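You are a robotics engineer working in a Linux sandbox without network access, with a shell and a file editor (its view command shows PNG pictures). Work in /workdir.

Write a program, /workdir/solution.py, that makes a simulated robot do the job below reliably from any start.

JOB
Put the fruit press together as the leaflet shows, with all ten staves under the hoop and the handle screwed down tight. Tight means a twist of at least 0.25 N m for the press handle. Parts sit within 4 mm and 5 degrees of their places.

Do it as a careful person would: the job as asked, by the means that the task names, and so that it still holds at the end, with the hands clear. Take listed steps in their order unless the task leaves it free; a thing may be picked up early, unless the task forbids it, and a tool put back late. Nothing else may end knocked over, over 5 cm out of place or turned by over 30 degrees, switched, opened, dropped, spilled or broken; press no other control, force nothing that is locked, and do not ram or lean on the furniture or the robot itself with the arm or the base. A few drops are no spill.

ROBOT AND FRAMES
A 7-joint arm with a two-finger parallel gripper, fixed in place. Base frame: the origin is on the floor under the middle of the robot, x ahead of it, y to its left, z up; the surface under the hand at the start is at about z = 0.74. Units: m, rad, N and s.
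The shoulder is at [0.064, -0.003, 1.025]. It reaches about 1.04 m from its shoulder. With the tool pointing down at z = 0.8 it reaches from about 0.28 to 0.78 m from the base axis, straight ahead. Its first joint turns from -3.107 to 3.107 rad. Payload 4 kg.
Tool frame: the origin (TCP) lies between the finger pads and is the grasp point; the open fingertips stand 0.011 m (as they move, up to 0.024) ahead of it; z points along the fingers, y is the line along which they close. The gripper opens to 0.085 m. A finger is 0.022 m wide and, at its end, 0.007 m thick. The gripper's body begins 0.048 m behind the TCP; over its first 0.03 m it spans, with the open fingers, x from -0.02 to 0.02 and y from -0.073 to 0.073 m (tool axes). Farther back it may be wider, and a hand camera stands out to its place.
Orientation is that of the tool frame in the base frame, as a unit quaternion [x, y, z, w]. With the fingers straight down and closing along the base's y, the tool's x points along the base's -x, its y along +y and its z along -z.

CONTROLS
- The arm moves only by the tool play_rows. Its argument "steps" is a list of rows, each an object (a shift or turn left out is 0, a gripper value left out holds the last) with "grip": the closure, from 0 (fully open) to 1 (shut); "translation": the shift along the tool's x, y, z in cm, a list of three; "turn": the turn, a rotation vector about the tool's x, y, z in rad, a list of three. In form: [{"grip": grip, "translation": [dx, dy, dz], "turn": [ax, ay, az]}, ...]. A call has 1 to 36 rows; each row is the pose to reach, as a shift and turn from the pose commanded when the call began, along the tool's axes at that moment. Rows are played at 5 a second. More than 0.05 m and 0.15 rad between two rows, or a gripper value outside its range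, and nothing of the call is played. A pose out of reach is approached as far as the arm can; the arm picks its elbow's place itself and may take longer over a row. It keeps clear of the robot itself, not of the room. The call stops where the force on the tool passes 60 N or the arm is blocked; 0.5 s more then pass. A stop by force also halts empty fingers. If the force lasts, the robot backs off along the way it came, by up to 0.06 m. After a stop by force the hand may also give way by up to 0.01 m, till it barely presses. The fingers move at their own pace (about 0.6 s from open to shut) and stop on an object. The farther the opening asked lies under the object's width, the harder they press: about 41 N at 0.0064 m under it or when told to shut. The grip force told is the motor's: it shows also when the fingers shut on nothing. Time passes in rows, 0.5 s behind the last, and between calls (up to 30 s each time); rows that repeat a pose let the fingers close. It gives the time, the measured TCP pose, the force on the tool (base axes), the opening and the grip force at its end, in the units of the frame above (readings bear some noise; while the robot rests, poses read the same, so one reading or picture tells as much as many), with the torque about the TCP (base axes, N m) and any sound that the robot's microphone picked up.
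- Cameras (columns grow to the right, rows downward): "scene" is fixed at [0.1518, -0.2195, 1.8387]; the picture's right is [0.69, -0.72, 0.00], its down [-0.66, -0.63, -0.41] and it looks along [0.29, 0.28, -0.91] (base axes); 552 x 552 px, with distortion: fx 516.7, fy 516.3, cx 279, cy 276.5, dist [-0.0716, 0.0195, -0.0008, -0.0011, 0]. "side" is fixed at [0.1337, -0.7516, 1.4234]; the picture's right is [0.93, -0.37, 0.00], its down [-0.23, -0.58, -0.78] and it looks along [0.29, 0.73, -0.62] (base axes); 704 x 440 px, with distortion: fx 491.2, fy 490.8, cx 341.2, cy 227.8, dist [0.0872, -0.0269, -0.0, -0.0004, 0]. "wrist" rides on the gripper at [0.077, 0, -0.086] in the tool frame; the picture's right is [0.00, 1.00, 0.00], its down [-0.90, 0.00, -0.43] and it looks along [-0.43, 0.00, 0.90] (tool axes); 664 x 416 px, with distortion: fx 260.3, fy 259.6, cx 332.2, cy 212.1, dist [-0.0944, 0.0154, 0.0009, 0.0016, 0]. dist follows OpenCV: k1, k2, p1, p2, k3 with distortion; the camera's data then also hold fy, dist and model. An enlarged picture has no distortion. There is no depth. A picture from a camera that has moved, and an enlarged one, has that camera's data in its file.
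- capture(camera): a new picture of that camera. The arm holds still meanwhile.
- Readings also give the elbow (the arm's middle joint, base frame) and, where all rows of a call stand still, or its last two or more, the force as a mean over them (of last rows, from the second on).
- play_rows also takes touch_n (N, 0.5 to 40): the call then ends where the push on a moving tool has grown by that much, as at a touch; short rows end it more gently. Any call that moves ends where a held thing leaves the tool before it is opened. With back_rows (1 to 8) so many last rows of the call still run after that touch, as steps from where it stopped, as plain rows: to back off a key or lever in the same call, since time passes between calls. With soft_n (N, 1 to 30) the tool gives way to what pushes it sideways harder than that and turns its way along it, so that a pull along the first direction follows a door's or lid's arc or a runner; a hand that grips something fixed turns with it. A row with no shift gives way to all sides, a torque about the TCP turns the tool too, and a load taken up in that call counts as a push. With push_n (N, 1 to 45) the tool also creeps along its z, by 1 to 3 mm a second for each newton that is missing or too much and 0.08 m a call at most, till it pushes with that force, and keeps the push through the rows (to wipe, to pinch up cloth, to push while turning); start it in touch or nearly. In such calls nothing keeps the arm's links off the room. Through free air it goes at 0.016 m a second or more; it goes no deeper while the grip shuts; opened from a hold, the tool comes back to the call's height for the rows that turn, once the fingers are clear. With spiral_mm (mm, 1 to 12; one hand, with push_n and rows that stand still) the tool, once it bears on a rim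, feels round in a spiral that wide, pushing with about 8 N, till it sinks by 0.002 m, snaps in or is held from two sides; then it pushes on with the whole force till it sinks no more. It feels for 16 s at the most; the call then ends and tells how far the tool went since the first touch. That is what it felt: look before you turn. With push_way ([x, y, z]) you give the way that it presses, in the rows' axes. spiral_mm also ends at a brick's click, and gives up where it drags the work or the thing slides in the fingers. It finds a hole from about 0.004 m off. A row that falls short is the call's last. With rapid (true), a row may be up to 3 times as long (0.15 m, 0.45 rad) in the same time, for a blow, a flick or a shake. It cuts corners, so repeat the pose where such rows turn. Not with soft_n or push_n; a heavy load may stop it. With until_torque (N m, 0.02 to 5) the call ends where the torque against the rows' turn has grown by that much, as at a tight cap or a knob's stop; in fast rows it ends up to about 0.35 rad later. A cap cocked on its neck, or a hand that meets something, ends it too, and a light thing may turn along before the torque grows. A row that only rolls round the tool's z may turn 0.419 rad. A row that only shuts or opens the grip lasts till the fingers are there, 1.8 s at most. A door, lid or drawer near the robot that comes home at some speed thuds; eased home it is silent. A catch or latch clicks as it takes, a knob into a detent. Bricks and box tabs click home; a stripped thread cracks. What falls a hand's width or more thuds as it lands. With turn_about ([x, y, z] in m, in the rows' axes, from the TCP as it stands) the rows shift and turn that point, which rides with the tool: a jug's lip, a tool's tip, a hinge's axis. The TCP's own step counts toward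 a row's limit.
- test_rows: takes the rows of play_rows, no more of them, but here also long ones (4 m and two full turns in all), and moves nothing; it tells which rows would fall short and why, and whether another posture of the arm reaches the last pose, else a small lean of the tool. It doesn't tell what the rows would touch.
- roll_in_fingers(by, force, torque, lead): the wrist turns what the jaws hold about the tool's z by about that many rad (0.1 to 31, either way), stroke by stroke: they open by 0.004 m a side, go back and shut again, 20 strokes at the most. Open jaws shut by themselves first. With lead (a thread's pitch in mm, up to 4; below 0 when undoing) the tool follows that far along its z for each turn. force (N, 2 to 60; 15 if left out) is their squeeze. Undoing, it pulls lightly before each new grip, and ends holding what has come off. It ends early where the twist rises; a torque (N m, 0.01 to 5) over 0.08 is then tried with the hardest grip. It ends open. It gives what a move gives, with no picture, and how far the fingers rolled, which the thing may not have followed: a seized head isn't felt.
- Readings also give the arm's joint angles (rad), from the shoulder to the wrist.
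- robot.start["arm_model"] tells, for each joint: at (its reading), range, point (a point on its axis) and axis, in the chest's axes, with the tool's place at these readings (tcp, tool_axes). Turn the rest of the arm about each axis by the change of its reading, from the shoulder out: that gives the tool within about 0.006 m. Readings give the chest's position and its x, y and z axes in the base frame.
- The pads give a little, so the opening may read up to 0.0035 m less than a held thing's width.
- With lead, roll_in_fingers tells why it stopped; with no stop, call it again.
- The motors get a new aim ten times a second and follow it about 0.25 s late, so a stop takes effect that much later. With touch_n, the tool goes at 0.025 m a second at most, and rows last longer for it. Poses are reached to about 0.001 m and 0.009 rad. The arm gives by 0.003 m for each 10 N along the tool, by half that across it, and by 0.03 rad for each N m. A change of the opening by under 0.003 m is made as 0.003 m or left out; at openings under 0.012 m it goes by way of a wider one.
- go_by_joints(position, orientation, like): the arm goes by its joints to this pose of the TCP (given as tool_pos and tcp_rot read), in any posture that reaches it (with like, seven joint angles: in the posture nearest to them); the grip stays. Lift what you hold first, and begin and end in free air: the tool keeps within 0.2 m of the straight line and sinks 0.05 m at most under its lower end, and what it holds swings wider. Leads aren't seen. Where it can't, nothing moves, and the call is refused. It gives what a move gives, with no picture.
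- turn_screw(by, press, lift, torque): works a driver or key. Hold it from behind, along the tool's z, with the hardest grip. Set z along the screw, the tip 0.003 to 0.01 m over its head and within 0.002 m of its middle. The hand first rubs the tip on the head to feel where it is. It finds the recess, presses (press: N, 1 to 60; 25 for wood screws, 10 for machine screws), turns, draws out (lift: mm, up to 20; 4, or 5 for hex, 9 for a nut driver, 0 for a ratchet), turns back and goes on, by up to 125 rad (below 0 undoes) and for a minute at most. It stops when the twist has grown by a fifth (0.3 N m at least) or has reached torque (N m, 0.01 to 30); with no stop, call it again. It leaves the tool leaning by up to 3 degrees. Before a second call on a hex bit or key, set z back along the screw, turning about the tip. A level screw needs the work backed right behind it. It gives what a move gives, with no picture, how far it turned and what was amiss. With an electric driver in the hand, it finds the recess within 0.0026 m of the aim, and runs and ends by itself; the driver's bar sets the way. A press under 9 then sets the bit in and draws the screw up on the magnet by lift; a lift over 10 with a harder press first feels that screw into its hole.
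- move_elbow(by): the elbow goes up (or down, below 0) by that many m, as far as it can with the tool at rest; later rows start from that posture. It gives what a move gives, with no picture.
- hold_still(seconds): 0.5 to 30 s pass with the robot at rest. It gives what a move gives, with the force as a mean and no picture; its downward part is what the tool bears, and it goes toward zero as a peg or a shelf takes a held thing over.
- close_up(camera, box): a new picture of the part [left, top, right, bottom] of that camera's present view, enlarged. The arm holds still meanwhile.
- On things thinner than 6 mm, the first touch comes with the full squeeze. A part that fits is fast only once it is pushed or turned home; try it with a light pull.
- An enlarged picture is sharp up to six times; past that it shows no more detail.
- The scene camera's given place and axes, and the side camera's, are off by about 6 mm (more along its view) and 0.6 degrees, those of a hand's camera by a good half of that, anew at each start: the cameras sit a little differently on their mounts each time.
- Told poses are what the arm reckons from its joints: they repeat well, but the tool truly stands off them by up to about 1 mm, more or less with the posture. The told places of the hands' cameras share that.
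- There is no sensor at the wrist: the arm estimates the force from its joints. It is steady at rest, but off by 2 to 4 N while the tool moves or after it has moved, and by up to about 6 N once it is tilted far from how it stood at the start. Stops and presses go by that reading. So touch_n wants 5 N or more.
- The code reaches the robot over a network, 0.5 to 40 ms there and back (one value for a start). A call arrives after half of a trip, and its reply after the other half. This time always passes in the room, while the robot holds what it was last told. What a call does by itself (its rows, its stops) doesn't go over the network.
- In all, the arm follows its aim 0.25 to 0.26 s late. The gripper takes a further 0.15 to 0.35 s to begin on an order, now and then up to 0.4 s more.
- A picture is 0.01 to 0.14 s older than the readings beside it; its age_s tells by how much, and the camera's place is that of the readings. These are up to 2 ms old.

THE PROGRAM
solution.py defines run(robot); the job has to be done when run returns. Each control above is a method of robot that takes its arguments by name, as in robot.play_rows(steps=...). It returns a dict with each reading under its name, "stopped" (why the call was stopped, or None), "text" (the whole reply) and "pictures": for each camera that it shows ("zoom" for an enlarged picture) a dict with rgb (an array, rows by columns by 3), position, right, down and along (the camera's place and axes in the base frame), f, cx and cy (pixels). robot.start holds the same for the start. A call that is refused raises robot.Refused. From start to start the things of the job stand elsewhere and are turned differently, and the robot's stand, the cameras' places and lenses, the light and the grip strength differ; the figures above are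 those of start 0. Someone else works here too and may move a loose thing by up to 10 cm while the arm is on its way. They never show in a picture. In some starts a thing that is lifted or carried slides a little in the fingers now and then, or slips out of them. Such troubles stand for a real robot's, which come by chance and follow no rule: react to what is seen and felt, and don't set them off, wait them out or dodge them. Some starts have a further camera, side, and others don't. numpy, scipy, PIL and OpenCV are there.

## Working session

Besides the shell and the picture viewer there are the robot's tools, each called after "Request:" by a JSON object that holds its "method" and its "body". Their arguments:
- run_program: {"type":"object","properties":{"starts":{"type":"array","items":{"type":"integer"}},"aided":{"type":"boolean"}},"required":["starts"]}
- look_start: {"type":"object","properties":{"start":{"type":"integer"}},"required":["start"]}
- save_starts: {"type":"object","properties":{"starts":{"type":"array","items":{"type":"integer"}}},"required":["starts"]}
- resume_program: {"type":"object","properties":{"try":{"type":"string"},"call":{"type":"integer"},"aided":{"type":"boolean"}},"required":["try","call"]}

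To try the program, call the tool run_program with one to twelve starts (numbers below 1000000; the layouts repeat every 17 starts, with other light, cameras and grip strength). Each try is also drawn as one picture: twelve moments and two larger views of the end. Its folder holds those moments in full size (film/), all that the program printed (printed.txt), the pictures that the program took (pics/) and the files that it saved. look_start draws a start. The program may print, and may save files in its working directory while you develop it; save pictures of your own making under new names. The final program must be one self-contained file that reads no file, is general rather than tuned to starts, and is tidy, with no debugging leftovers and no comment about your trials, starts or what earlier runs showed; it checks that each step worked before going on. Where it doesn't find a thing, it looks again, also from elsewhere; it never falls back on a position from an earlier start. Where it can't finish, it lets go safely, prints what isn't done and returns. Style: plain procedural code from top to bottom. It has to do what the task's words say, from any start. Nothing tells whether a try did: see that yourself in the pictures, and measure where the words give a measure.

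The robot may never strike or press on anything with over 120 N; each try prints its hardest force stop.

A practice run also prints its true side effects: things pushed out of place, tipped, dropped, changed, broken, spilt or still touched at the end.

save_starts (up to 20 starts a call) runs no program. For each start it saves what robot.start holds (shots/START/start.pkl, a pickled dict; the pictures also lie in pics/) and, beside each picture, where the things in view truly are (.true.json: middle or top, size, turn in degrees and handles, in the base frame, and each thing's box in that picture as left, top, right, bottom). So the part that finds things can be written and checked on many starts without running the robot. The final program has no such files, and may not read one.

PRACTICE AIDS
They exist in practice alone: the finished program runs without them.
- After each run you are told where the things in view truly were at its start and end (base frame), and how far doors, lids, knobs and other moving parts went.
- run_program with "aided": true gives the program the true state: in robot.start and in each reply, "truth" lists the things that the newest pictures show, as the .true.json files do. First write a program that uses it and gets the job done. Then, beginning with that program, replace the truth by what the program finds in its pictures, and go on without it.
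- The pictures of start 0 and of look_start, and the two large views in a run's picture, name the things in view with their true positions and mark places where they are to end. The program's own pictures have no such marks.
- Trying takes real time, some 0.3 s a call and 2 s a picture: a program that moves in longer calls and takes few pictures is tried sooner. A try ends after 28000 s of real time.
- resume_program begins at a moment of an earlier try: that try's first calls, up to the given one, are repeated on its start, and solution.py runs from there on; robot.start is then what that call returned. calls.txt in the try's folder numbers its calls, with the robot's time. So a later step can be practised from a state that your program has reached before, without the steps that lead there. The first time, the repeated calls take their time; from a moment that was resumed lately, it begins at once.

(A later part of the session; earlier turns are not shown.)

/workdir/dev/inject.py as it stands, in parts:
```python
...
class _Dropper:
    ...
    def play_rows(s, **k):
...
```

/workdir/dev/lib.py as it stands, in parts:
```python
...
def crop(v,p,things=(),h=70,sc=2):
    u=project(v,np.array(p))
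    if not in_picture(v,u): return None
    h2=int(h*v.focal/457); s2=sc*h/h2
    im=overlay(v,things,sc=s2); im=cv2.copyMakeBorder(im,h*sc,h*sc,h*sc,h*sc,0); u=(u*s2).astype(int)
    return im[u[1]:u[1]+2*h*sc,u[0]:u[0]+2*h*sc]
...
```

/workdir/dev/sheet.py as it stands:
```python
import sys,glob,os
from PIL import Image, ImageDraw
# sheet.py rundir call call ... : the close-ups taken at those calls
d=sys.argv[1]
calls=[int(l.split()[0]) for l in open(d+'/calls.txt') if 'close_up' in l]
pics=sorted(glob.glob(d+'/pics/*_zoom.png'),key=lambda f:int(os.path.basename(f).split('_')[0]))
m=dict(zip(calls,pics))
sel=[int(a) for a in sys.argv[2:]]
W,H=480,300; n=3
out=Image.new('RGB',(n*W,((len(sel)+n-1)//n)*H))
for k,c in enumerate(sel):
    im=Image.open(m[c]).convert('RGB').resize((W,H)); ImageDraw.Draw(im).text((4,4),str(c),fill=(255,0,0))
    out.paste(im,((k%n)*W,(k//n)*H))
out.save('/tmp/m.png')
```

Request:
{"method": "run_program", "body": {"starts": [180,181,182,183,184,185,186,187,188], "aided": false}}

```text
start 180: the program ran to its end; ended at 767 s after 447 calls; force stops 0; side effects: none; picture: runs/030_start180/film.png
truly, at the start (base frame, m): oak stave middle [0.398, 0.187, 0.787], turned 116.0 degrees; oak stave middle [0.398, 0.058, 0.787], turned -66.0 degrees; oak stave middle [0.404, 0.404, 0.787], turned -118.0 degrees; oak stave middle [0.699, -0.076, 0.787], turned -94.0 degrees; oak stave middle [0.649, 0.056, 0.787], turned 176.0 degrees; oak stave middle [0.793, -0.062, 0.787], turned 18.0 degrees; oak stave middle [0.399, -0.023, 0.787], turned 153.0 degrees; oak stave middle [0.682, 0.249, 0.787], turned -143.0 degrees; oak stave middle [0.6, 0.019, 0.787], turned 33.0 degrees; oak stave middle [0.373, -0.076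, 0.787], turned 9.0 degrees; drain plate middle [0.34, -0.35, 0.749], turned 157.0 degrees; pressing disc middle [0.559, -0.336, 0.754], turned 176.0 degrees; pressure block middle [0.341, 0.356, 0.752], turned 88.0 degrees; pressure block middle [0.694, 0.424, 0.752], turned 101.0 degrees; basket hoop middle [0.792, -0.228, 0.749], turned -88.0 degrees; thrust collar middle [0.523, -0.539, 0.746], turned -128.0 degrees
truly, at the end (base frame, m): oak stave middle [0.483, -0.203, 0.83], turned 54.0 degrees; oak stave middle [0.483, -0.097, 0.83], turned -54.0 degrees; oak stave middle [0.561, -0.097, 0.83], turned -126.0 degrees; oak stave middle [0.522, -0.085, 0.83], turned -90.0 degrees; oak stave middle [0.56, -0.203, 0.83], turned 126.0 degrees; oak stave middle [0.584, -0.171, 0.83], turned 162.0 degrees; oak stave middle [0.459, -0.13, 0.83], turned 162.0 degrees; oak stave middle [0.522, -0.216, 0.83], turned -90.0 degrees; oak stave middle [0.46, -0.17, 0.83], turned 18.0 degrees; oak stave middle [0.585, -0.129, 0.83], turned 18.0 degrees; drain plate middle [0.522, -0.151, 0.808], turned 157.0 degrees; pressing disc middle [0.523, -0.15, 0.831], turned 160.0 degrees; pressure block middle [0.523, -0.15, 0.857], turned 73.0 degrees; pressure block middle [0.522, -0.15, 0.881], turned 56.0 degrees; basket hoop middle [0.522, -0.151, 0.872], turned -122.0 degrees; thrust collar middle [0.523, -0.15, 0.899], turned -105.0 degrees
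Setback: the handle is not where it was seen.
The press is put together and its handle is tight.

start 181: the program ran to its end; ended at 1034 s after 602 calls; force stops 0; side effects: none; picture: runs/030_start181/film.png
truly, at the start (base frame, m): oak stave middle [0.525, -0.045, 0.787], turned -82.0 degrees; oak stave middle [0.604, 0.362, 0.787], turned -173.0 degrees; oak stave middle [0.39, 0.285, 0.787], turned -19.0 degrees; oak stave middle [0.57, 0.321, 0.787], turned 100.0 degrees; oak stave middle [0.412, 0.337, 0.787], turned -120.0 degrees; oak stave middle [0.368, -0.038, 0.787], turned -101.0 degrees; oak stave middle [0.703, -0.055, 0.787], turned -31.0 degrees; oak stave middle [0.444, -0.135, 0.787], turned 102.0 degrees; oak stave middle [0.463, 0.048, 0.787], turned -180.0 degrees; oak stave middle [0.779, -0.084, 0.787], turned -177.0 degrees; drain plate middle [0.557, -0.402, 0.749], turned -142.0 degrees; pressing disc middle [0.598, -0.554, 0.754], turned 0.0 degrees; pressure block middle [0.62, 0.441, 0.752], turned 109.0 degrees; pressure block middle [0.353, 0.193, 0.752], turned -22.0 degrees; basket hoop middle [0.875, -0.239, 0.749], turned 33.0 degrees; thrust collar middle [0.73, -0.388, 0.746], turned -19.0 degrees
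truly, at the end (base frame, m): oak stave middle [0.534, -0.252, 0.831], turned -126.0 degrees; oak stave middle [0.611, -0.253, 0.83], turned 126.0 degrees; oak stave middle [0.509, -0.18, 0.83], turned -18.0 degrees; oak stave middle [0.533, -0.147, 0.83], turned 126.0 degrees; oak stave middle [0.611, -0.147, 0.83], turned -126.0 degrees; oak stave middle [0.572, -0.134, 0.83], turned -90.0 degrees; oak stave middle [0.572, -0.266, 0.83], turned -90.0 degrees; oak stave middle [0.509, -0.22, 0.83], turned 18.0 degrees; oak stave middle [0.634, -0.18, 0.83], turned -162.0 degrees; oak stave middle [0.635, -0.22, 0.83], turned 162.0 degrees; drain plate middle [0.572, -0.2, 0.808], turned -141.0 degrees; pressing disc middle [0.571, -0.2, 0.831], turned 0.0 degrees; pressure block middle [0.572, -0.2, 0.881], turned 63.0 degrees; pressure block middle [0.572, -0.201, 0.857], turned -66.0 degrees; basket hoop middle [0.572, -0.2, 0.873], turned 32.0 degrees; thrust collar middle [0.573, -0.2, 0.899], turned 0.0 degrees
Setback: the block has slipped from the grip.
Setback: the stave has slipped from the grip.
Setback: the stave has slipped from the grip.
Setback: the stave has slipped from the grip.
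The press is put together and its handle is tight.

start 182: the program ran to its end; ended at 716 s after 408 calls; force stops 0; side effects: none; picture: runs/030_start182/film.png
truly, at the start (base frame, m): oak stave middle [0.443, 0.398, 0.787], turned -124.0 degrees; oak stave middle [0.412, 0.292, 0.787], turned -32.0 degrees; oak stave middle [0.499, 0.103, 0.787], turned -22.0 degrees; oak stave middle [0.377, 0.196, 0.787], turned -97.0 degrees; oak stave middle [0.493, 0.169, 0.787], turned 12.0 degrees; oak stave middle [0.316, 0.027, 0.787], turned 132.0 degrees; oak stave middle [0.671, 0.365, 0.787], turned -152.0 degrees; oak stave middle [0.761, 0.158, 0.787], turned 65.0 degrees; oak stave middle [0.48, 0.478, 0.787], turned 98.0 degrees; oak stave middle [0.416, 0.157, 0.787], turned -106.0 degrees; drain plate middle [0.493, -0.297, 0.749], turned 58.0 degrees; pressing disc middle [0.725, -0.311, 0.754], turned -176.0 degrees; pressure block middle [0.346, 0.436, 0.752], turned 39.0 degrees; pressure block middle [0.652, 0.458, 0.752], turned 93.0 degrees; basket hoop middle [0.84, -0.109, 0.749], turned -138.0 degrees; thrust collar middle [0.463, -0.41, 0.746], turned 79.0 degrees
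truly, at the end (base frame, m): oak stave middle [0.611, -0.047, 0.83], turned -126.0 degrees; oak stave middle [0.533, -0.047, 0.83], turned -54.0 degrees; oak stave middle [0.572, -0.166, 0.83], turned -90.0 degrees; oak stave middle [0.572, -0.036, 0.831], turned -90.0 degrees; oak stave middle [0.635, -0.08, 0.83], turned 18.0 degrees; oak stave middle [0.509, -0.08, 0.83], turned 162.0 degrees; oak stave middle [0.635, -0.121, 0.83], turned 162.0 degrees; oak stave middle [0.611, -0.153, 0.83], turned 126.0 degrees; oak stave middle [0.509, -0.12, 0.83], turned 18.0 degrees; oak stave middle [0.533, -0.153, 0.83], turned -126.0 degrees; drain plate middle [0.573, -0.1, 0.808], turned 58.0 degrees; pressing disc middle [0.572, -0.1, 0.831], turned -175.0 degrees; pressure block middle [0.571, -0.1, 0.857], turned 11.0 degrees; pressure block middle [0.573, -0.1, 0.881], turned 34.0 degrees; basket hoop middle [0.572, -0.101, 0.873], turned -167.0 degrees; thrust collar middle [0.572, -0.099, 0.899], turned 110.0 degrees
The press is put together and its handle is tight.

start 183: the program ran to its end; ended at 693 s after 394 calls; force stops 0; side effects: none; picture: runs/030_start183/film.png
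truly, at the start (base frame, m): oak stave middle [0.76, -0.088, 0.787], turned 135.0 degrees; oak stave middle [0.352, 0.22, 0.787], turned -153.0 degrees; oak stave middle [0.561, -0.124, 0.787], turned -9.0 degrees; oak stave middle [0.717, 0.287, 0.787], turned 158.0 degrees; oak stave middle [0.724, 0.021, 0.787], turned -18.0 degrees; oak stave middle [0.671, 0.096, 0.787], turned -88.0 degrees; oak stave middle [0.588, 0.251, 0.787], turned -98.0 degrees; oak stave middle [0.31, -0.083, 0.787], turned 6.0 degrees; oak stave middle [0.782, 0.097, 0.787], turned -152.0 degrees; oak stave middle [0.766, -0.135, 0.787], turned -111.0 degrees; drain plate middle [0.384, -0.515, 0.749], turned -53.0 degrees; pressing disc middle [0.728, -0.552, 0.754], turned -5.0 degrees; pressure block middle [0.457, 0.087, 0.752], turned -162.0 degrees; pressure block middle [0.617, 0.356, 0.752], turned 124.0 degrees; basket hoop middle [0.896, -0.343, 0.749], turned 146.0 degrees; thrust collar middle [0.362, -0.279, 0.746], turned 14.0 degrees
truly, at the end (base frame, m): oak stave middle [0.61, -0.353, 0.83], turned 126.0 degrees; oak stave middle [0.61, -0.247, 0.831], turned -126.0 degrees; oak stave middle [0.51, -0.279, 0.83], turned -18.0 degrees; oak stave middle [0.572, -0.366, 0.83], turned 90.0 degrees; oak stave middle [0.533, -0.247, 0.83], turned -54.0 degrees; oak stave middle [0.533, -0.353, 0.83], turned -126.0 degrees; oak stave middle [0.572, -0.234, 0.83], turned -91.0 degrees; oak stave middle [0.509, -0.32, 0.83], turned 18.0 degrees; oak stave middle [0.634, -0.32, 0.831], turned 162.0 degrees; oak stave middle [0.633, -0.28, 0.831], turned -162.0 degrees; drain plate middle [0.572, -0.301, 0.808], turned -53.0 degrees; pressing disc middle [0.572,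 -0.3, 0.831], turned -5.0 degrees; pressure block middle [0.572, -0.299, 0.857], turned 154.0 degrees; pressure block middle [0.571, -0.3, 0.881], turned 64.0 degrees; basket hoop middle [0.57, -0.301, 0.873], turned 163.0 degrees; thrust collar middle [0.572, -0.3, 0.899], turned 29.0 degrees
The press is put together and its handle is tight.

start 184: the program ran to its end; ended at 771 s after 439 calls; force stops 0; side effects: none; picture: runs/030_start184/film.png
truly, at the start (base frame, m): oak stave middle [0.55, 0.119, 0.787], turned -72.0 degrees; oak stave middle [0.715, 0.187, 0.787], turned -134.0 degrees; oak stave middle [0.737, -0.001, 0.787], turned 117.0 degrees; oak stave middle [0.421, 0.142, 0.787], turned 151.0 degrees; oak stave middle [0.486, 0.026, 0.787], turned -111.0 degrees; oak stave middle [0.422, -0.008, 0.787], turned 124.0 degrees; oak stave middle [0.776, -0.106, 0.787], turned -38.0 degrees; oak stave middle [0.572, 0.059, 0.787], turned 11.0 degrees; oak stave middle [0.729, -0.069, 0.787], turned 161.0 degrees; oak stave middle [0.703, 0.104, 0.787], turned -65.0 degrees; drain plate middle [0.49, -0.353, 0.749], turned 113.0 degrees; pressing disc middle [0.655, -0.284, 0.754], turned -1.0 degrees; pressure block middle [0.461, 0.265, 0.752], turned -78.0 degrees; pressure block middle [0.71, 0.346, 0.752], turned 80.0 degrees; basket hoop middle [0.931, -0.115, 0.749], turned -75.0 degrees; thrust collar middle [0.709, -0.454, 0.746], turned 153.0 degrees
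truly, at the end (base frame, m): oak stave middle [0.572, -0.034, 0.83], turned -90.0 degrees; oak stave middle [0.509, -0.12, 0.83], turned -162.0 degrees; oak stave middle [0.572, -0.166, 0.83], turned 90.0 degrees; oak stave middle [0.509, -0.08, 0.83], turned 162.0 degrees; oak stave middle [0.533, -0.153, 0.83], turned -126.0 degrees; oak stave middle [0.611, -0.154, 0.83], turned 126.0 degrees; oak stave middle [0.635, -0.08, 0.83], turned 18.0 degrees; oak stave middle [0.611, -0.047, 0.83], turned 54.0 degrees; oak stave middle [0.635, -0.121, 0.83], turned 162.0 degrees; oak stave middle [0.533, -0.047, 0.83], turned -54.0 degrees; drain plate middle [0.573, -0.1, 0.808], turned 112.0 degrees; pressing disc middle [0.572, -0.1, 0.831], turned 0.0 degrees; pressure block middle [0.571, -0.1, 0.857], turned -94.0 degrees; pressure block middle [0.572, -0.1, 0.881], turned 50.0 degrees; basket hoop middle [0.572, -0.101, 0.872], turned -104.0 degrees; thrust collar middle [0.572, -0.1, 0.899], turned 169.0 degrees
Setback: the hoop has slipped from the grip.
The press is put together and its handle is tight.

start 185: the program ran to its end; ended at 771 s after 445 calls; force stops 0; side effects: none; picture: runs/030_start185/film.png
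truly, at the start (base frame, m): oak stave middle [0.608, 0.085, 0.787], turned -161.0 degrees; oak stave middle [0.438, 0.332, 0.787], turned -162.0 degrees; oak stave middle [0.386, 0.33, 0.787], turned 8.0 degrees; oak stave middle [0.394, 0.112, 0.787], turned -116.0 degrees; oak stave middle [0.479, 0.141, 0.787], turned -156.0 degrees; oak stave middle [0.741, 0.082, 0.787], turned 141.0 degrees; oak stave middle [0.724, 0.528, 0.787], turned 109.0 degrees; oak stave middle [0.649, 0.402, 0.787], turned -122.0 degrees; oak stave middle [0.341, 0.22, 0.787], turned -65.0 degrees; oak stave middle [0.425, 0.014, 0.787], turned -147.0 degrees; drain plate middle [0.413, -0.332, 0.749], turned 80.0 degrees; pressing disc middle [0.566, -0.305, 0.754], turned -87.0 degrees; pressure block middle [0.547, 0.523, 0.752], turned 66.0 degrees; pressure block middle [0.538, 0.44, 0.752], turned 104.0 degrees; basket hoop middle [0.856, -0.164, 0.749], turned 12.0 degrees; thrust collar middle [0.745, -0.346, 0.746], turned 149.0 degrees
truly, at the end (base frame, m): oak stave middle [0.509, -0.079, 0.83], turned 162.0 degrees; oak stave middle [0.611, -0.154, 0.83], turned 126.0 degrees; oak stave middle [0.634, -0.121, 0.83], turned -18.0 degrees; oak stave middle [0.533, -0.153, 0.83], turned -126.0 degrees; oak stave middle [0.611, -0.047, 0.83], turned -126.0 degrees; oak stave middle [0.533, -0.046, 0.83], turned 126.0 degrees; oak stave middle [0.635, -0.079, 0.83], turned 18.0 degrees; oak stave middle [0.572, -0.166, 0.83], turned -90.0 degrees; oak stave middle [0.572, -0.034, 0.83], turned -90.0 degrees; oak stave middle [0.509, -0.12, 0.83], turned -162.0 degrees; drain plate middle [0.572, -0.099, 0.808], turned 68.0 degrees; pressing disc middle [0.572,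 -0.1, 0.831], turned -87.0 degrees; pressure block middle [0.572, -0.099, 0.857], turned 21.0 degrees; pressure block middle [0.572, -0.1, 0.881], turned 59.0 degrees; basket hoop middle [0.571, -0.1, 0.872], turned 12.0 degrees; thrust collar middle [0.572, -0.1, 0.899], turned 164.0 degrees
Setback: the stave is not where it was put.
The press is put together and its handle is tight.

start 186: the program ran to its end; ended at 908 s after 513 calls; force stops 0; side effects: none; picture: runs/030_start186/film.png
truly, at the start (base frame, m): oak stave middle [0.434, 0.155, 0.787], turned 149.0 degrees; oak stave middle [0.549, -0.05, 0.787], turned -45.0 degrees; oak stave middle [0.68, 0.227, 0.787], turned 62.0 degrees; oak stave middle [0.765, 0.173, 0.787], turned -112.0 degrees; oak stave middle [0.395, 0.031, 0.787], turned -84.0 degrees; oak stave middle [0.639, -0.022, 0.787], turned -125.0 degrees; oak stave middle [0.633, 0.354, 0.787], turned 120.0 degrees; oak stave middle [0.677, 0.037, 0.787], turned -85.0 degrees; oak stave middle [0.472, 0.063, 0.787], turned 53.0 degrees; oak stave middle [0.529, 0.397, 0.787], turned 167.0 degrees; drain plate middle [0.391, -0.293, 0.749], turned 93.0 degrees; pressing disc middle [0.762, -0.459, 0.754], turned -126.0 degrees; pressure block middle [0.75, 0.271, 0.752], turned 113.0 degrees; pressure block middle [0.345, 0.173, 0.752], turned -19.0 degrees; basket hoop middle [0.867, -0.182, 0.749], turned -176.0 degrees; thrust collar middle [0.486, -0.522, 0.746], turned 123.0 degrees
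truly, at the end (base frame, m): oak stave middle [0.572, -0.266, 0.83], turned 90.0 degrees; oak stave middle [0.61, -0.253, 0.83], turned -54.0 degrees; oak stave middle [0.61, -0.147, 0.83], turned 54.0 degrees; oak stave middle [0.635, -0.179, 0.83], turned -162.0 degrees; oak stave middle [0.51, -0.18, 0.83], turned -18.0 degrees; oak stave middle [0.533, -0.253, 0.83], turned -126.0 degrees; oak stave middle [0.533, -0.147, 0.83], turned 126.0 degrees; oak stave middle [0.572, -0.134, 0.83], turned -90.0 degrees; oak stave middle [0.509, -0.22, 0.83], turned 18.0 degrees; oak stave middle [0.634, -0.22, 0.83], turned 162.0 degrees; drain plate middle [0.572, -0.2, 0.808], turned 92.0 degrees; pressing disc middle [0.573, -0.199, 0.831], turned -141.0 degrees; pressure block middle [0.572, -0.2, 0.881], turned 57.0 degrees; pressure block middle [0.572, -0.2, 0.857], turned -68.0 degrees; basket hoop middle [0.571, -0.199, 0.872], turned 169.0 degrees; thrust collar middle [0.572, -0.2, 0.899], turned 136.0 degrees
Setback: the block is not where it was seen.
Setback: the stave has slipped from the grip.
The press is put together and its handle is tight.

start 187: the program ran to its end; ended at 830 s after 450 calls; force stops 0; side effects: none; picture: runs/030_start187/film.png
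truly, at the start (base frame, m): oak stave middle [0.476, 0.119, 0.787], turned -102.0 degrees; oak stave middle [0.594, 0.093, 0.787], turned 155.0 degrees; oak stave middle [0.658, 0.478, 0.787], turned -50.0 degrees; oak stave middle [0.498, 0.077, 0.787], turned 139.0 degrees; oak stave middle [0.321, 0.097, 0.787], turned -152.0 degrees; oak stave middle [0.343, -0.013, 0.787], turned -26.0 degrees; oak stave middle [0.423, 0.108, 0.787], turned -145.0 degrees; oak stave middle [0.678, 0.128, 0.787], turned 52.0 degrees; oak stave middle [0.356, 0.048, 0.787], turned 109.0 degrees; oak stave middle [0.403, 0.221, 0.787], turned 113.0 degrees; drain plate middle [0.462, -0.344, 0.749], turned 169.0 degrees; pressing disc middle [0.691, -0.235, 0.754], turned -68.0 degrees; pressure block middle [0.27, 0.364, 0.752], turned 20.0 degrees; pressure block middle [0.683, 0.224, 0.752], turned 164.0 degrees; basket hoop middle [0.756, -0.049, 0.749], turned 9.0 degrees; thrust collar middle [0.318, -0.085, 0.746], turned -91.0 degrees
truly, at the end (base frame, m): oak stave middle [0.56, 0.003, 0.83], turned -126.0 degrees; oak stave middle [0.483, 0.003, 0.83], turned 126.0 degrees; oak stave middle [0.561, -0.104, 0.83], turned -54.0 degrees; oak stave middle [0.585, -0.07, 0.83], turned 162.0 degrees; oak stave middle [0.46, -0.07, 0.83], turned -162.0 degrees; oak stave middle [0.46, -0.03, 0.83], turned -18.0 degrees; oak stave middle [0.585, -0.029, 0.83], turned -162.0 degrees; oak stave middle [0.483, -0.103, 0.83], turned 54.0 degrees; oak stave middle [0.522, -0.115, 0.831], turned 90.0 degrees; oak stave middle [0.522, 0.016, 0.83], turned 90.0 degrees; drain plate middle [0.522, -0.051, 0.808], turned 139.0 degrees; pressing disc middle [0.522, -0.05,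 0.831], turned -67.0 degrees; pressure block middle [0.522, -0.05, 0.881], turned -40.0 degrees; pressure block middle [0.522, -0.05, 0.857], turned 128.0 degrees; basket hoop middle [0.522, -0.05, 0.873], turned 8.0 degrees; thrust collar middle [0.522, -0.05, 0.899], turned -90.0 degrees
Setback: the pressing disc has slipped from the grip.
The press is put together and its handle is tight.

start 188: the program ran to its end; ended at 705 s after 395 calls; force stops 0; side effects: none; picture: runs/030_start188/film.png
truly, at the start (base frame, m): oak stave middle [0.313, 0.121, 0.787], turned 23.0 degrees; oak stave middle [0.342, 0.01, 0.787], turned -72.0 degrees; oak stave middle [0.709, 0.109, 0.787], turned 144.0 degrees; oak stave middle [0.534, 0.508, 0.787], turned -100.0 degrees; oak stave middle [0.597, 0.499, 0.787], turned -158.0 degrees; oak stave middle [0.639, 0.229, 0.787], turned 173.0 degrees; oak stave middle [0.639, 0.377, 0.787], turned -176.0 degrees; oak stave middle [0.714, 0.306, 0.787], turned 110.0 degrees; oak stave middle [0.348, 0.069, 0.787], turned 65.0 degrees; oak stave middle [0.322, 0.349, 0.787], turned -30.0 degrees; drain plate middle [0.43, -0.338, 0.749], turned -107.0 degrees; pressing disc middle [0.697, -0.338, 0.754], turned -151.0 degrees; pressure block middle [0.522, 0.429, 0.752], turned 67.0 degrees; pressure block middle [0.714, 0.435, 0.752], turned 70.0 degrees; basket hoop middle [0.779, -0.102, 0.749], turned -100.0 degrees; thrust collar middle [0.475, -0.453, 0.746], turned -116.0 degrees
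truly, at the end (base frame, m): oak stave middle [0.561, -0.047, 0.83], turned 54.0 degrees; oak stave middle [0.522, -0.034, 0.83], turned -90.0 degrees; oak stave middle [0.459, -0.08, 0.83], turned 162.0 degrees; oak stave middle [0.459, -0.12, 0.83], turned -162.0 degrees; oak stave middle [0.585, -0.08, 0.83], turned -162.0 degrees; oak stave middle [0.561, -0.153, 0.83], turned 126.0 degrees; oak stave middle [0.585, -0.121, 0.83], turned 162.0 degrees; oak stave middle [0.522, -0.166, 0.83], turned 90.0 degrees; oak stave middle [0.483, -0.153, 0.83], turned 54.0 degrees; oak stave middle [0.483, -0.047, 0.83], turned -54.0 degrees; drain plate middle [0.522, -0.099, 0.808], turned -107.0 degrees; pressing disc middle [0.522, -0.101, 0.831], turned -165.0 degrees; pressure block middle [0.523, -0.101, 0.857], turned 110.0 degrees; pressure block middle [0.522, -0.1, 0.881], turned 55.0 degrees; basket hoop middle [0.522, -0.101, 0.872], turned -85.0 degrees; thrust collar middle [0.523, -0.1, 0.899], turned -91.0 degrees
The press is put together and its handle is tight.
```

```bash
cd /workdir/runs; python3 - <<'E'
from PIL import Image, ImageDraw
import glob,os
ds=sorted(glob.glob('029_start*')+glob.glob('030_start*'))
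W,H=300,188; out=Image.new('RGB',(6*W,3*(H+200)))
for k,d in enumerate(ds):
    p=sorted(glob.glob(d+'/pics/*_zoom.png'),key=lambda f:int(os.path.basename(f).split('_')[0]))[-1]
    im=Image.open(p).convert('RGB').resize((W,H)); ImageDraw.Draw(im).text((4,4),d[-3:],fill=(255,255,0))
    out.paste(im,((k%6)*W,(k//6)*(H+200)))
    f=Image.open(sorted(glob.glob(d+'/film/*.png'))[-1]).convert('RGB').crop((120,40,520,340)).resize((267,200))
    out.paste(f,((k%6)*W+16,(k//6)*(H+200)+H))
out.save('/tmp/e.png')
E
for d in 030_start185 029_start172; do grep hold_still $d/calls.txt | tr '\n' ';'; n=$(grep hold_still $d/calls.txt | sed -n 2p | cut -d' ' -f1); sed -n "$((n-22)),$((n))p" $d/calls.txt | tr '\n' ';'; echo; done
```

```text
1 1.1 s hold_still;276 481.5 s hold_still;444 770.0 s hold_still;254 446.8 s close_up;255 449.7 s play_rows;256 450.9 s play_rows;257 451.8 s play_rows;258 451.8 s close_up;259 456.7 s play_rows;260 459.0 s play_rows;261 459.1 s close_up;262 461.6 s play_rows;263 462.8 s play_rows;264 464.5 s play_rows;265 469.3 s play_rows;266 470.0 s play_rows;267 470.0 s close_up;268 470.9 s play_rows;269 475.5 s play_rows;270 476.2 s play_rows;271 476.2 s close_up;272 478.1 s play_rows;273 479.2 s play_rows;274 480.4 s play_rows;275 480.4 s close_up;276 481.5 s hold_still;
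1 1.1 s hold_still;294 521.2 s hold_still;433 762.9 s hold_still;272 483.9 s play_rows;273 485.0 s play_rows;274 485.1 s close_up;275 491.8 s play_rows;276 494.4 s play_rows;277 494.4 s close_up;278 496.8 s play_rows;279 497.9 s play_rows;280 499.6 s play_rows;281 503.7 s play_rows;282 503.7 s close_up;283 505.1 s play_rows;284 505.1 s close_up;285 505.2 s close_up;286 508.1 s play_rows;287 509.2 s play_rows;288 510.1 s play_rows;289 510.1 s close_up;290 516.3 s play_rows;291 516.4 s close_up;292 518.9 s play_rows;293 520.2 s play_rows;294 521.2 s hold_still;
```

View /tmp/e.png

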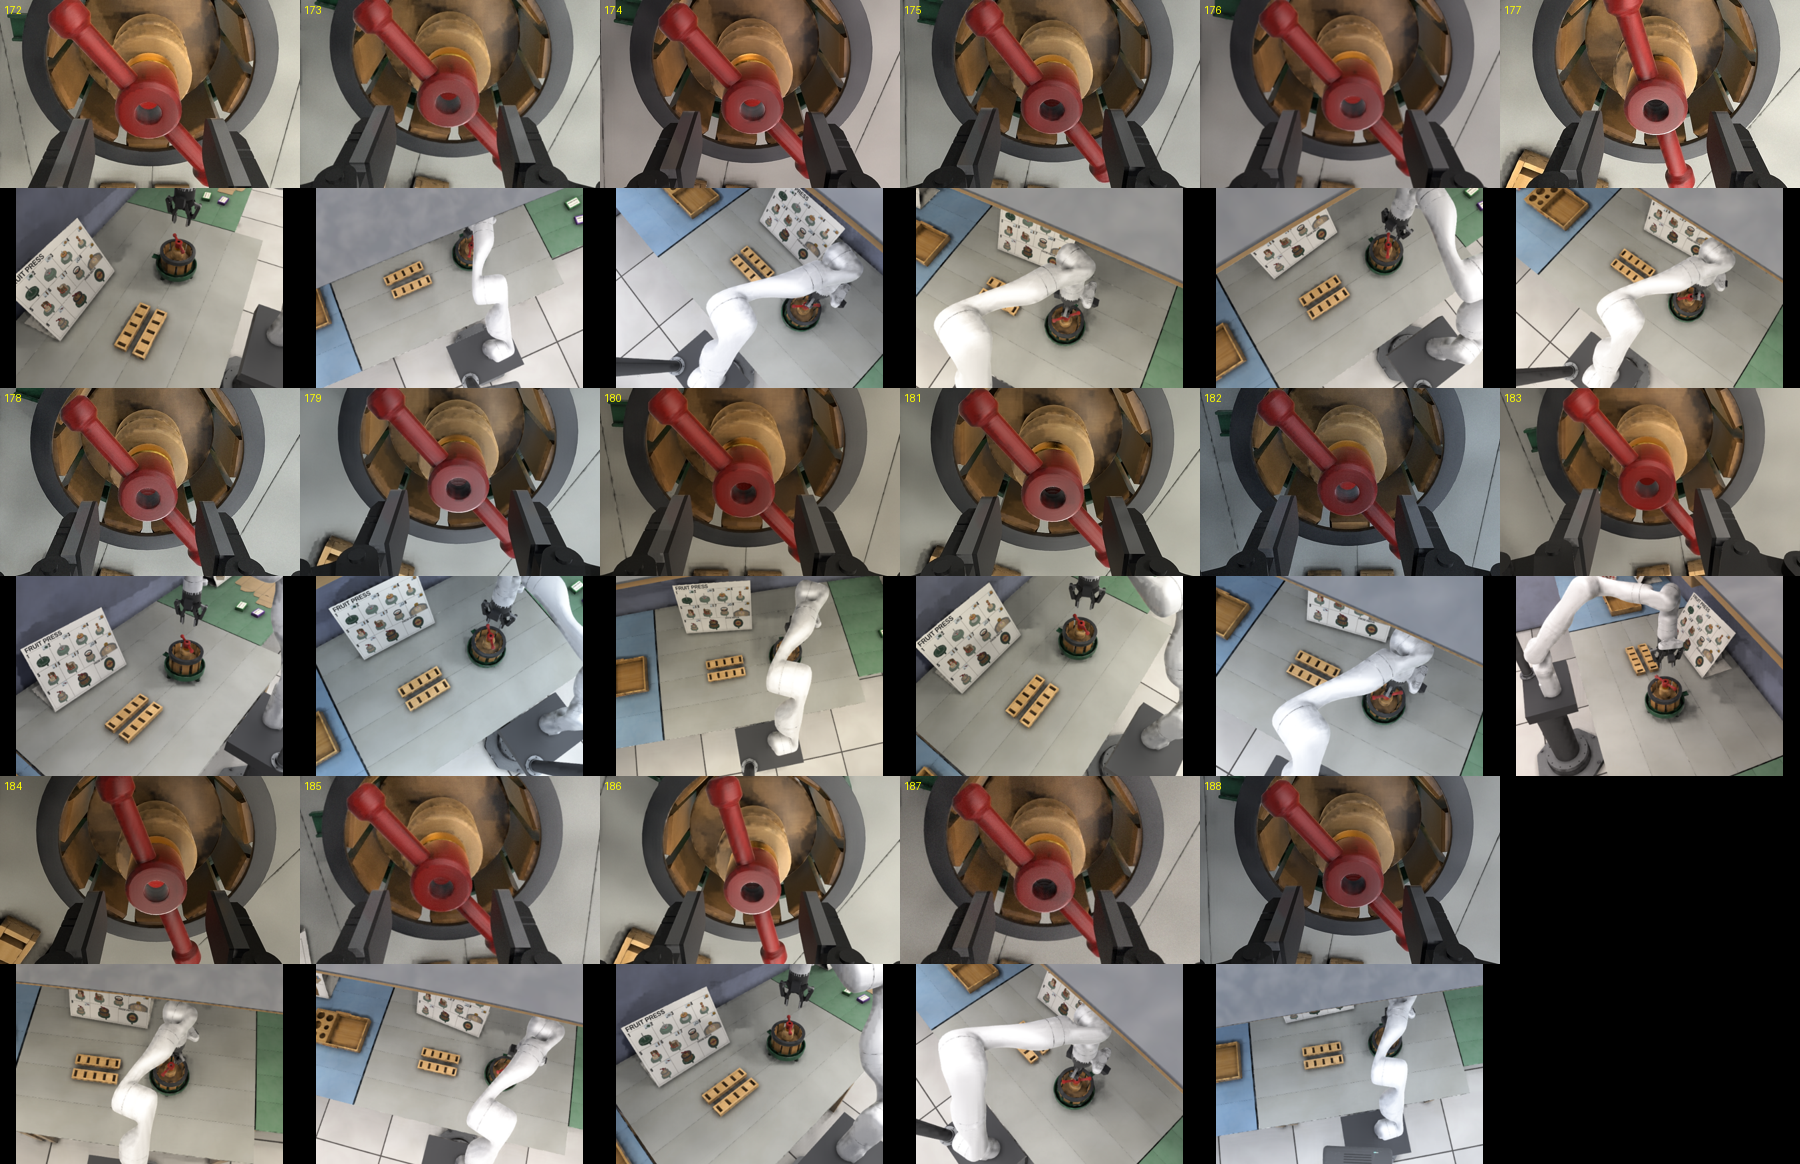

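```bash
cd /workdir/runs; python3 ../dev/sheet.py 030_start185 258 261 267 271 275 && cp /tmp/m.png /tmp/m1.png; grep close_up 029_start172/calls.txt | cut -d' ' -f1 | awk '$1>288' | tr '\n' ' ' | cut -c1-200; python3 ../dev/sheet.py 029_start172 291 $(grep close_up 029_start172/calls.txt | cut -d' ' -f1 | awk '$1>294' | sed -n '23,24p'); python3 -c "
from PIL import Image
a,b=Image.open('/tmp/m1.png'),Image.open('/tmp/m.png'); o=Image.new('RGB',(1440,900)); o.paste(a,(0,0)); o.paste(b,(0,600)); o.save('/tmp/m.png')"; echo; tail -12 030_start188/calls.txt
```

```text
289 291 298 299 301 302 304 305 307 308 310 311 313 314 316 317 319 320 322 323 325 326 328 329 331 336 338 339 343 346 351 353 354 358 360 367 375 383 391 399 407 415 423 432 

384 686.5 s close_up
385 691.1 s play_rows
386 692.4 s play_rows
387 694.1 s play_rows
388 695.8 s play_rows
389 699.5 s play_rows
390 700.9 s play_rows
391 702.0 s play_rows
392 702.9 s play_rows
393 703.0 s close_up
394 704.1 s hold_still
395 705.4 s play_rows
```

View /tmp/m.png

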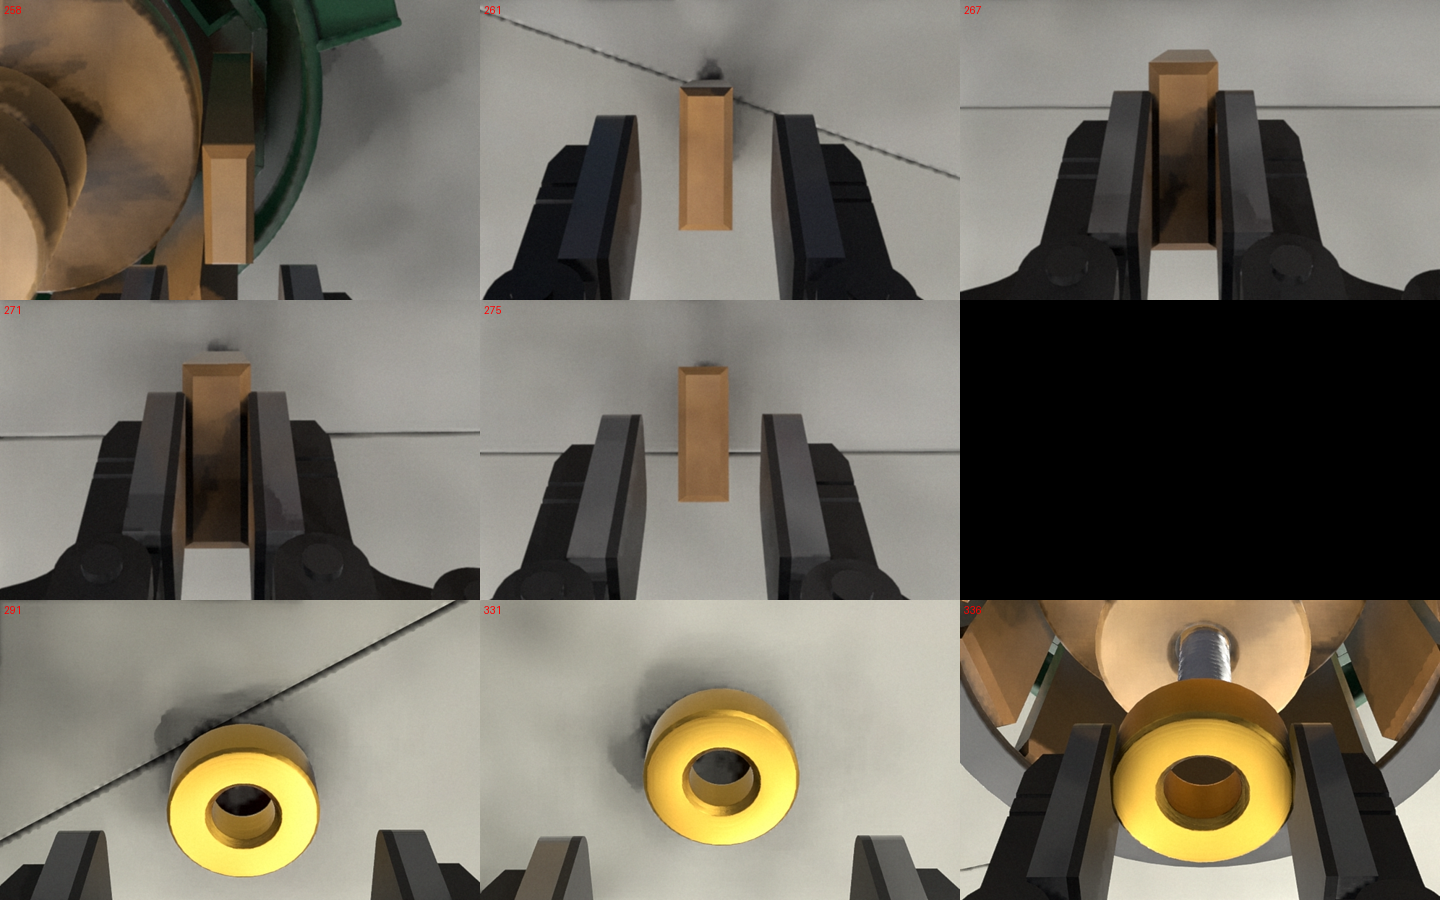

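```bash
cd /workdir && cat > solution.py <<'E'
import numpy as np, cv2
def angle(robot):
    im = robot.close_up(camera="wrist", box=[150, 60, 514, 288])["pictures"]["zoom"]["rgb"].astype(float)
    m = (im[..., 0] > 1.9 * im[..., 1]) & (im[..., 1] < 1.25 * im[..., 2]) & (im[..., 0] > 50)
    p = np.argwhere(m); w, v = np.linalg.eigh(np.cov(p.T))
    return np.degrees(np.arctan(v[1, 1] / v[0, 1])), len(p)
def run(robot):
    r = robot.play_rows(steps=[{"turn": [0, 0, -0.3]}, {"turn": [0, 0, -0.6]}, {"turn": [0, 0, -0.6]}])
    print("before", angle(robot), r["tcp_rot"])
    robot.play_rows(steps=[{"translation": [0, 0, 0.5 * k]} for k in range(1, 7)], touch_n=8)
    robot.play_rows(steps=[{"grip": 1.0}])
    zero = robot.hold_still(seconds=0.5)["ft_torque"][2]; gone = 0.0; log = []
    for _ in range(25):
        gone += 0.01
        robot.play_rows(steps=[{"turn": [0, 0, 0.01]}])
        r = robot.hold_still(seconds=0.5); log.append(round(r["ft_torque"][2] - zero, 2))
        if abs(log[-1]) > 0.33: break
    print("twist", log, "hand turned", round(gone, 2), r["width"])
    robot.play_rows(steps=[{"grip": 1 - 0.046 / 0.085}])
    robot.play_rows(steps=[{"translation": [0, 0, -1.5]}, {"translation": [0, 0, -3.0]}])
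    r = robot.play_rows(steps=[{"turn": [0, 0, -gone]}] * 2)
    print("after", angle(robot), r["tcp_rot"])
E
```

```text
(no output)
```

Request:
{"method": "resume_program", "body": {"try": "030_start188", "call": 393}}

```text
start 188: the program ran to its end; ended at 751 s after 53 calls; force stops 0; side effects: none; picture: runs/031_start188/film.png
truly, at the start (base frame, m): oak stave middle [0.313, 0.121, 0.787], turned 23.0 degrees; oak stave middle [0.342, 0.01, 0.787], turned -72.0 degrees; oak stave middle [0.709, 0.109, 0.787], turned 144.0 degrees; oak stave middle [0.534, 0.508, 0.787], turned -100.0 degrees; oak stave middle [0.597, 0.499, 0.787], turned -158.0 degrees; oak stave middle [0.639, 0.229, 0.787], turned 173.0 degrees; oak stave middle [0.639, 0.377, 0.787], turned -176.0 degrees; oak stave middle [0.714, 0.306, 0.787], turned 110.0 degrees; oak stave middle [0.348, 0.069, 0.787], turned 65.0 degrees; oak stave middle [0.322, 0.349, 0.787], turned -30.0 degrees; drain plate middle [0.43, -0.338, 0.749], turned -107.0 degrees; pressing disc middle [0.697, -0.338, 0.754], turned -151.0 degrees; pressure block middle [0.522, 0.429, 0.752], turned 67.0 degrees; pressure block middle [0.714, 0.435, 0.752], turned 70.0 degrees; basket hoop middle [0.779, -0.102, 0.749], turned -100.0 degrees; thrust collar middle [0.475, -0.453, 0.746], turned -116.0 degrees
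truly, at the end (base frame, m): oak stave middle [0.561, -0.047, 0.83], turned 54.0 degrees; oak stave middle [0.522, -0.034, 0.83], turned -90.0 degrees; oak stave middle [0.459, -0.08, 0.83], turned 162.0 degrees; oak stave middle [0.459, -0.12, 0.83], turned -162.0 degrees; oak stave middle [0.585, -0.08, 0.83], turned -162.0 degrees; oak stave middle [0.561, -0.153, 0.83], turned 126.0 degrees; oak stave middle [0.585, -0.121, 0.83], turned 162.0 degrees; oak stave middle [0.522, -0.166, 0.83], turned 90.0 degrees; oak stave middle [0.483, -0.153, 0.83], turned 54.0 degrees; oak stave middle [0.483, -0.047, 0.83], turned -54.0 degrees; drain plate middle [0.522, -0.099, 0.808], turned -107.0 degrees; pressing disc middle [0.522, -0.101, 0.831], turned -165.0 degrees; pressure block middle [0.523, -0.101, 0.857], turned 110.0 degrees; pressure block middle [0.522, -0.1, 0.881], turned 55.0 degrees; basket hoop middle [0.522, -0.101, 0.872], turned -85.0 degrees; thrust collar middle [0.523, -0.1, 0.899], turned -91.0 degrees
before (np.float64(5.405148079703642), 6716) [0.925, -0.379, 0.001, 0.001]
twist [-0.04, 0.0, 0.09, -0.14, 0.05, -0.12, 0.01, -0.07, -0.26, -0.1, -0.03, -0.17, -0.33, -0.33, -0.04, -0.22, 0.11, -0.12, -0.04, 0.03, 0.07, 0.42] hand turned 0.22 0.0312
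after (np.float64(5.167833578079787), 6741) [0.926, -0.378, 0.004, 0.0]
```

```bash
cd /workdir && cp solution.py dev/probe.py && cp dev/final_v2.py solution.py && md5sum solution.py runs/030_start188/solution.py
```

```text
769ab18bb003cd494b0c0b943a064471  solution.py
769ab18bb003cd494b0c0b943a064471  runs/030_start188/solution.py
```

```bash
cd /workdir && cat > solution.py <<'E'
import numpy as np, cv2
from scipy.spatial.transform import Rotation
def yaw(r):
    x = Rotation.from_quat(r["tcp_rot"]).as_matrix()[:, 0]; return np.arctan2(x[1], x[0])
def angle(robot):
    im = robot.close_up(camera="wrist", box=[150, 60, 514, 288])["pictures"]["zoom"]["rgb"].astype(float)
    m = (im[..., 0] > 1.9 * im[..., 1]) & (im[..., 1] < 1.25 * im[..., 2]) & (im[..., 0] > 50)
    p = np.argwhere(m); w, v = np.linalg.eigh(np.cov(p.T))
    return round(float(np.degrees(np.arctan(v[1, 1] / v[0, 1]))), 1)
def run(robot):
    r = robot.play_rows(steps=[{"turn": [0, 0, -0.3]}, {"turn": [0, 0, -0.6]}, {"turn": [0, 0, -0.6]}])
    home = yaw(r); print("before", angle(robot))
    for limit in (0.25, 0.35, 0.5, 0.7, 0.9):
        robot.play_rows(steps=[{"translation": [0, 0, 0.5 * k]} for k in range(1, 7)], touch_n=8)
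        robot.play_rows(steps=[{"grip": 1.0}])
        r = robot.play_rows(steps=[{"turn": [0, 0, 0.025 * k]} for k in range(1, 37)], until_torque=limit)
        gone = home - yaw(r); why = (r["stopped"] or "")[:60]; tq = r["ft_torque"][2]
        robot.play_rows(steps=[{"grip": 1 - 0.046 / 0.085}])
        r = robot.play_rows(steps=[{"translation": [0, 0, -1.5]}, {"translation": [0, 0, -3.0]}])
        back = yaw(r) - home
        r = robot.play_rows(steps=[{"turn": [0, 0, back * s]} for s in (1 / 3, 2 / 3, 1, 1)])
        print(limit, "hand %.2f" % gone, why, tq, "| handle", angle(robot), "hand off %.1f" % np.degrees(yaw(r) - home))
E
```

```text
(no output)
```

Request:
{"method": "resume_program", "body": {"try": "030_start188", "call": 393}}

```text
start 188: the program ran to its end; ended at 765 s after 37 calls; force stops 0; side effects: none; picture: runs/032_start188/film.png
truly, at the start (base frame, m): oak stave middle [0.313, 0.121, 0.787], turned 23.0 degrees; oak stave middle [0.342, 0.01, 0.787], turned -72.0 degrees; oak stave middle [0.709, 0.109, 0.787], turned 144.0 degrees; oak stave middle [0.534, 0.508, 0.787], turned -100.0 degrees; oak stave middle [0.597, 0.499, 0.787], turned -158.0 degrees; oak stave middle [0.639, 0.229, 0.787], turned 173.0 degrees; oak stave middle [0.639, 0.377, 0.787], turned -176.0 degrees; oak stave middle [0.714, 0.306, 0.787], turned 110.0 degrees; oak stave middle [0.348, 0.069, 0.787], turned 65.0 degrees; oak stave middle [0.322, 0.349, 0.787], turned -30.0 degrees; drain plate middle [0.43, -0.338, 0.749], turned -107.0 degrees; pressing disc middle [0.697, -0.338, 0.754], turned -151.0 degrees; pressure block middle [0.522, 0.429, 0.752], turned 67.0 degrees; pressure block middle [0.714, 0.435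, 0.752], turned 70.0 degrees; basket hoop middle [0.779, -0.102, 0.749], turned -100.0 degrees; thrust collar middle [0.475, -0.453, 0.746], turned -116.0 degrees
truly, at the end (base frame, m): oak stave middle [0.561, -0.047, 0.83], turned 54.0 degrees; oak stave middle [0.522, -0.034, 0.83], turned -90.0 degrees; oak stave middle [0.459, -0.08, 0.83], turned 162.0 degrees; oak stave middle [0.459, -0.12, 0.83], turned -162.0 degrees; oak stave middle [0.585, -0.08, 0.83], turned -162.0 degrees; oak stave middle [0.561, -0.153, 0.83], turned 126.0 degrees; oak stave middle [0.585, -0.121, 0.83], turned 162.0 degrees; oak stave middle [0.522, -0.166, 0.83], turned 90.0 degrees; oak stave middle [0.483, -0.153, 0.83], turned 54.0 degrees; oak stave middle [0.483, -0.047, 0.83], turned -54.0 degrees; drain plate middle [0.522, -0.099, 0.808], turned -107.0 degrees; pressing disc middle [0.522, -0.101, 0.831], turned -165.0 degrees; pressure block middle [0.523, -0.101, 0.857], turned 110.0 degrees; pressure block middle [0.522, -0.1, 0.881], turned 55.0 degrees; basket hoop middle [0.522, -0.101, 0.872], turned -85.0 degrees; thrust collar middle [0.523, -0.1, 0.899], turned -91.0 degrees
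before 5.4
0.25 hand 0.14 stopped in row 7: the torque grew by the amount asked; the c -0.46 | handle 4.8 hand off 0.4
0.35 hand 0.18 stopped in row 9: the torque grew by the amount asked; the c -0.12 | handle 5.4 hand off 0.1
0.5 hand 0.61 stopped in row 27: the torque grew by the amount asked; the  0.25 | handle 5.3 hand off 0.1
0.7 hand 0.62 stopped in row 28: the torque grew by the amount asked; the  -0.01 | handle 4.6 hand off -0.1
0.9 hand 0.64 stopped in row 28: the torque grew by the amount asked; the  -0.04 | handle 3.0 hand off 0.1
```

```bash
cd /workdir && cp solution.py dev/probe.py && cp dev/final_v2.py solution.py && md5sum solution.py runs/030_start188/solution.py
```

```text
769ab18bb003cd494b0c0b943a064471  solution.py
769ab18bb003cd494b0c0b943a064471  runs/030_start188/solution.py
```

```bash
cd /workdir && md5sum solution.py dev/final_v2.py runs/030_start188/solution.py && python3 -c "import ast;ast.parse(open('solution.py').read());print('parses')" && wc -l solution.py && grep -nE "open\(|pickle|np\.load|imread|imwrite|truth" solution.py | head
```

```text
769ab18bb003cd494b0c0b943a064471  solution.py
769ab18bb003cd494b0c0b943a064471  dev/final_v2.py
769ab18bb003cd494b0c0b943a064471  runs/030_start188/solution.py
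parses
1557 solution.py
```

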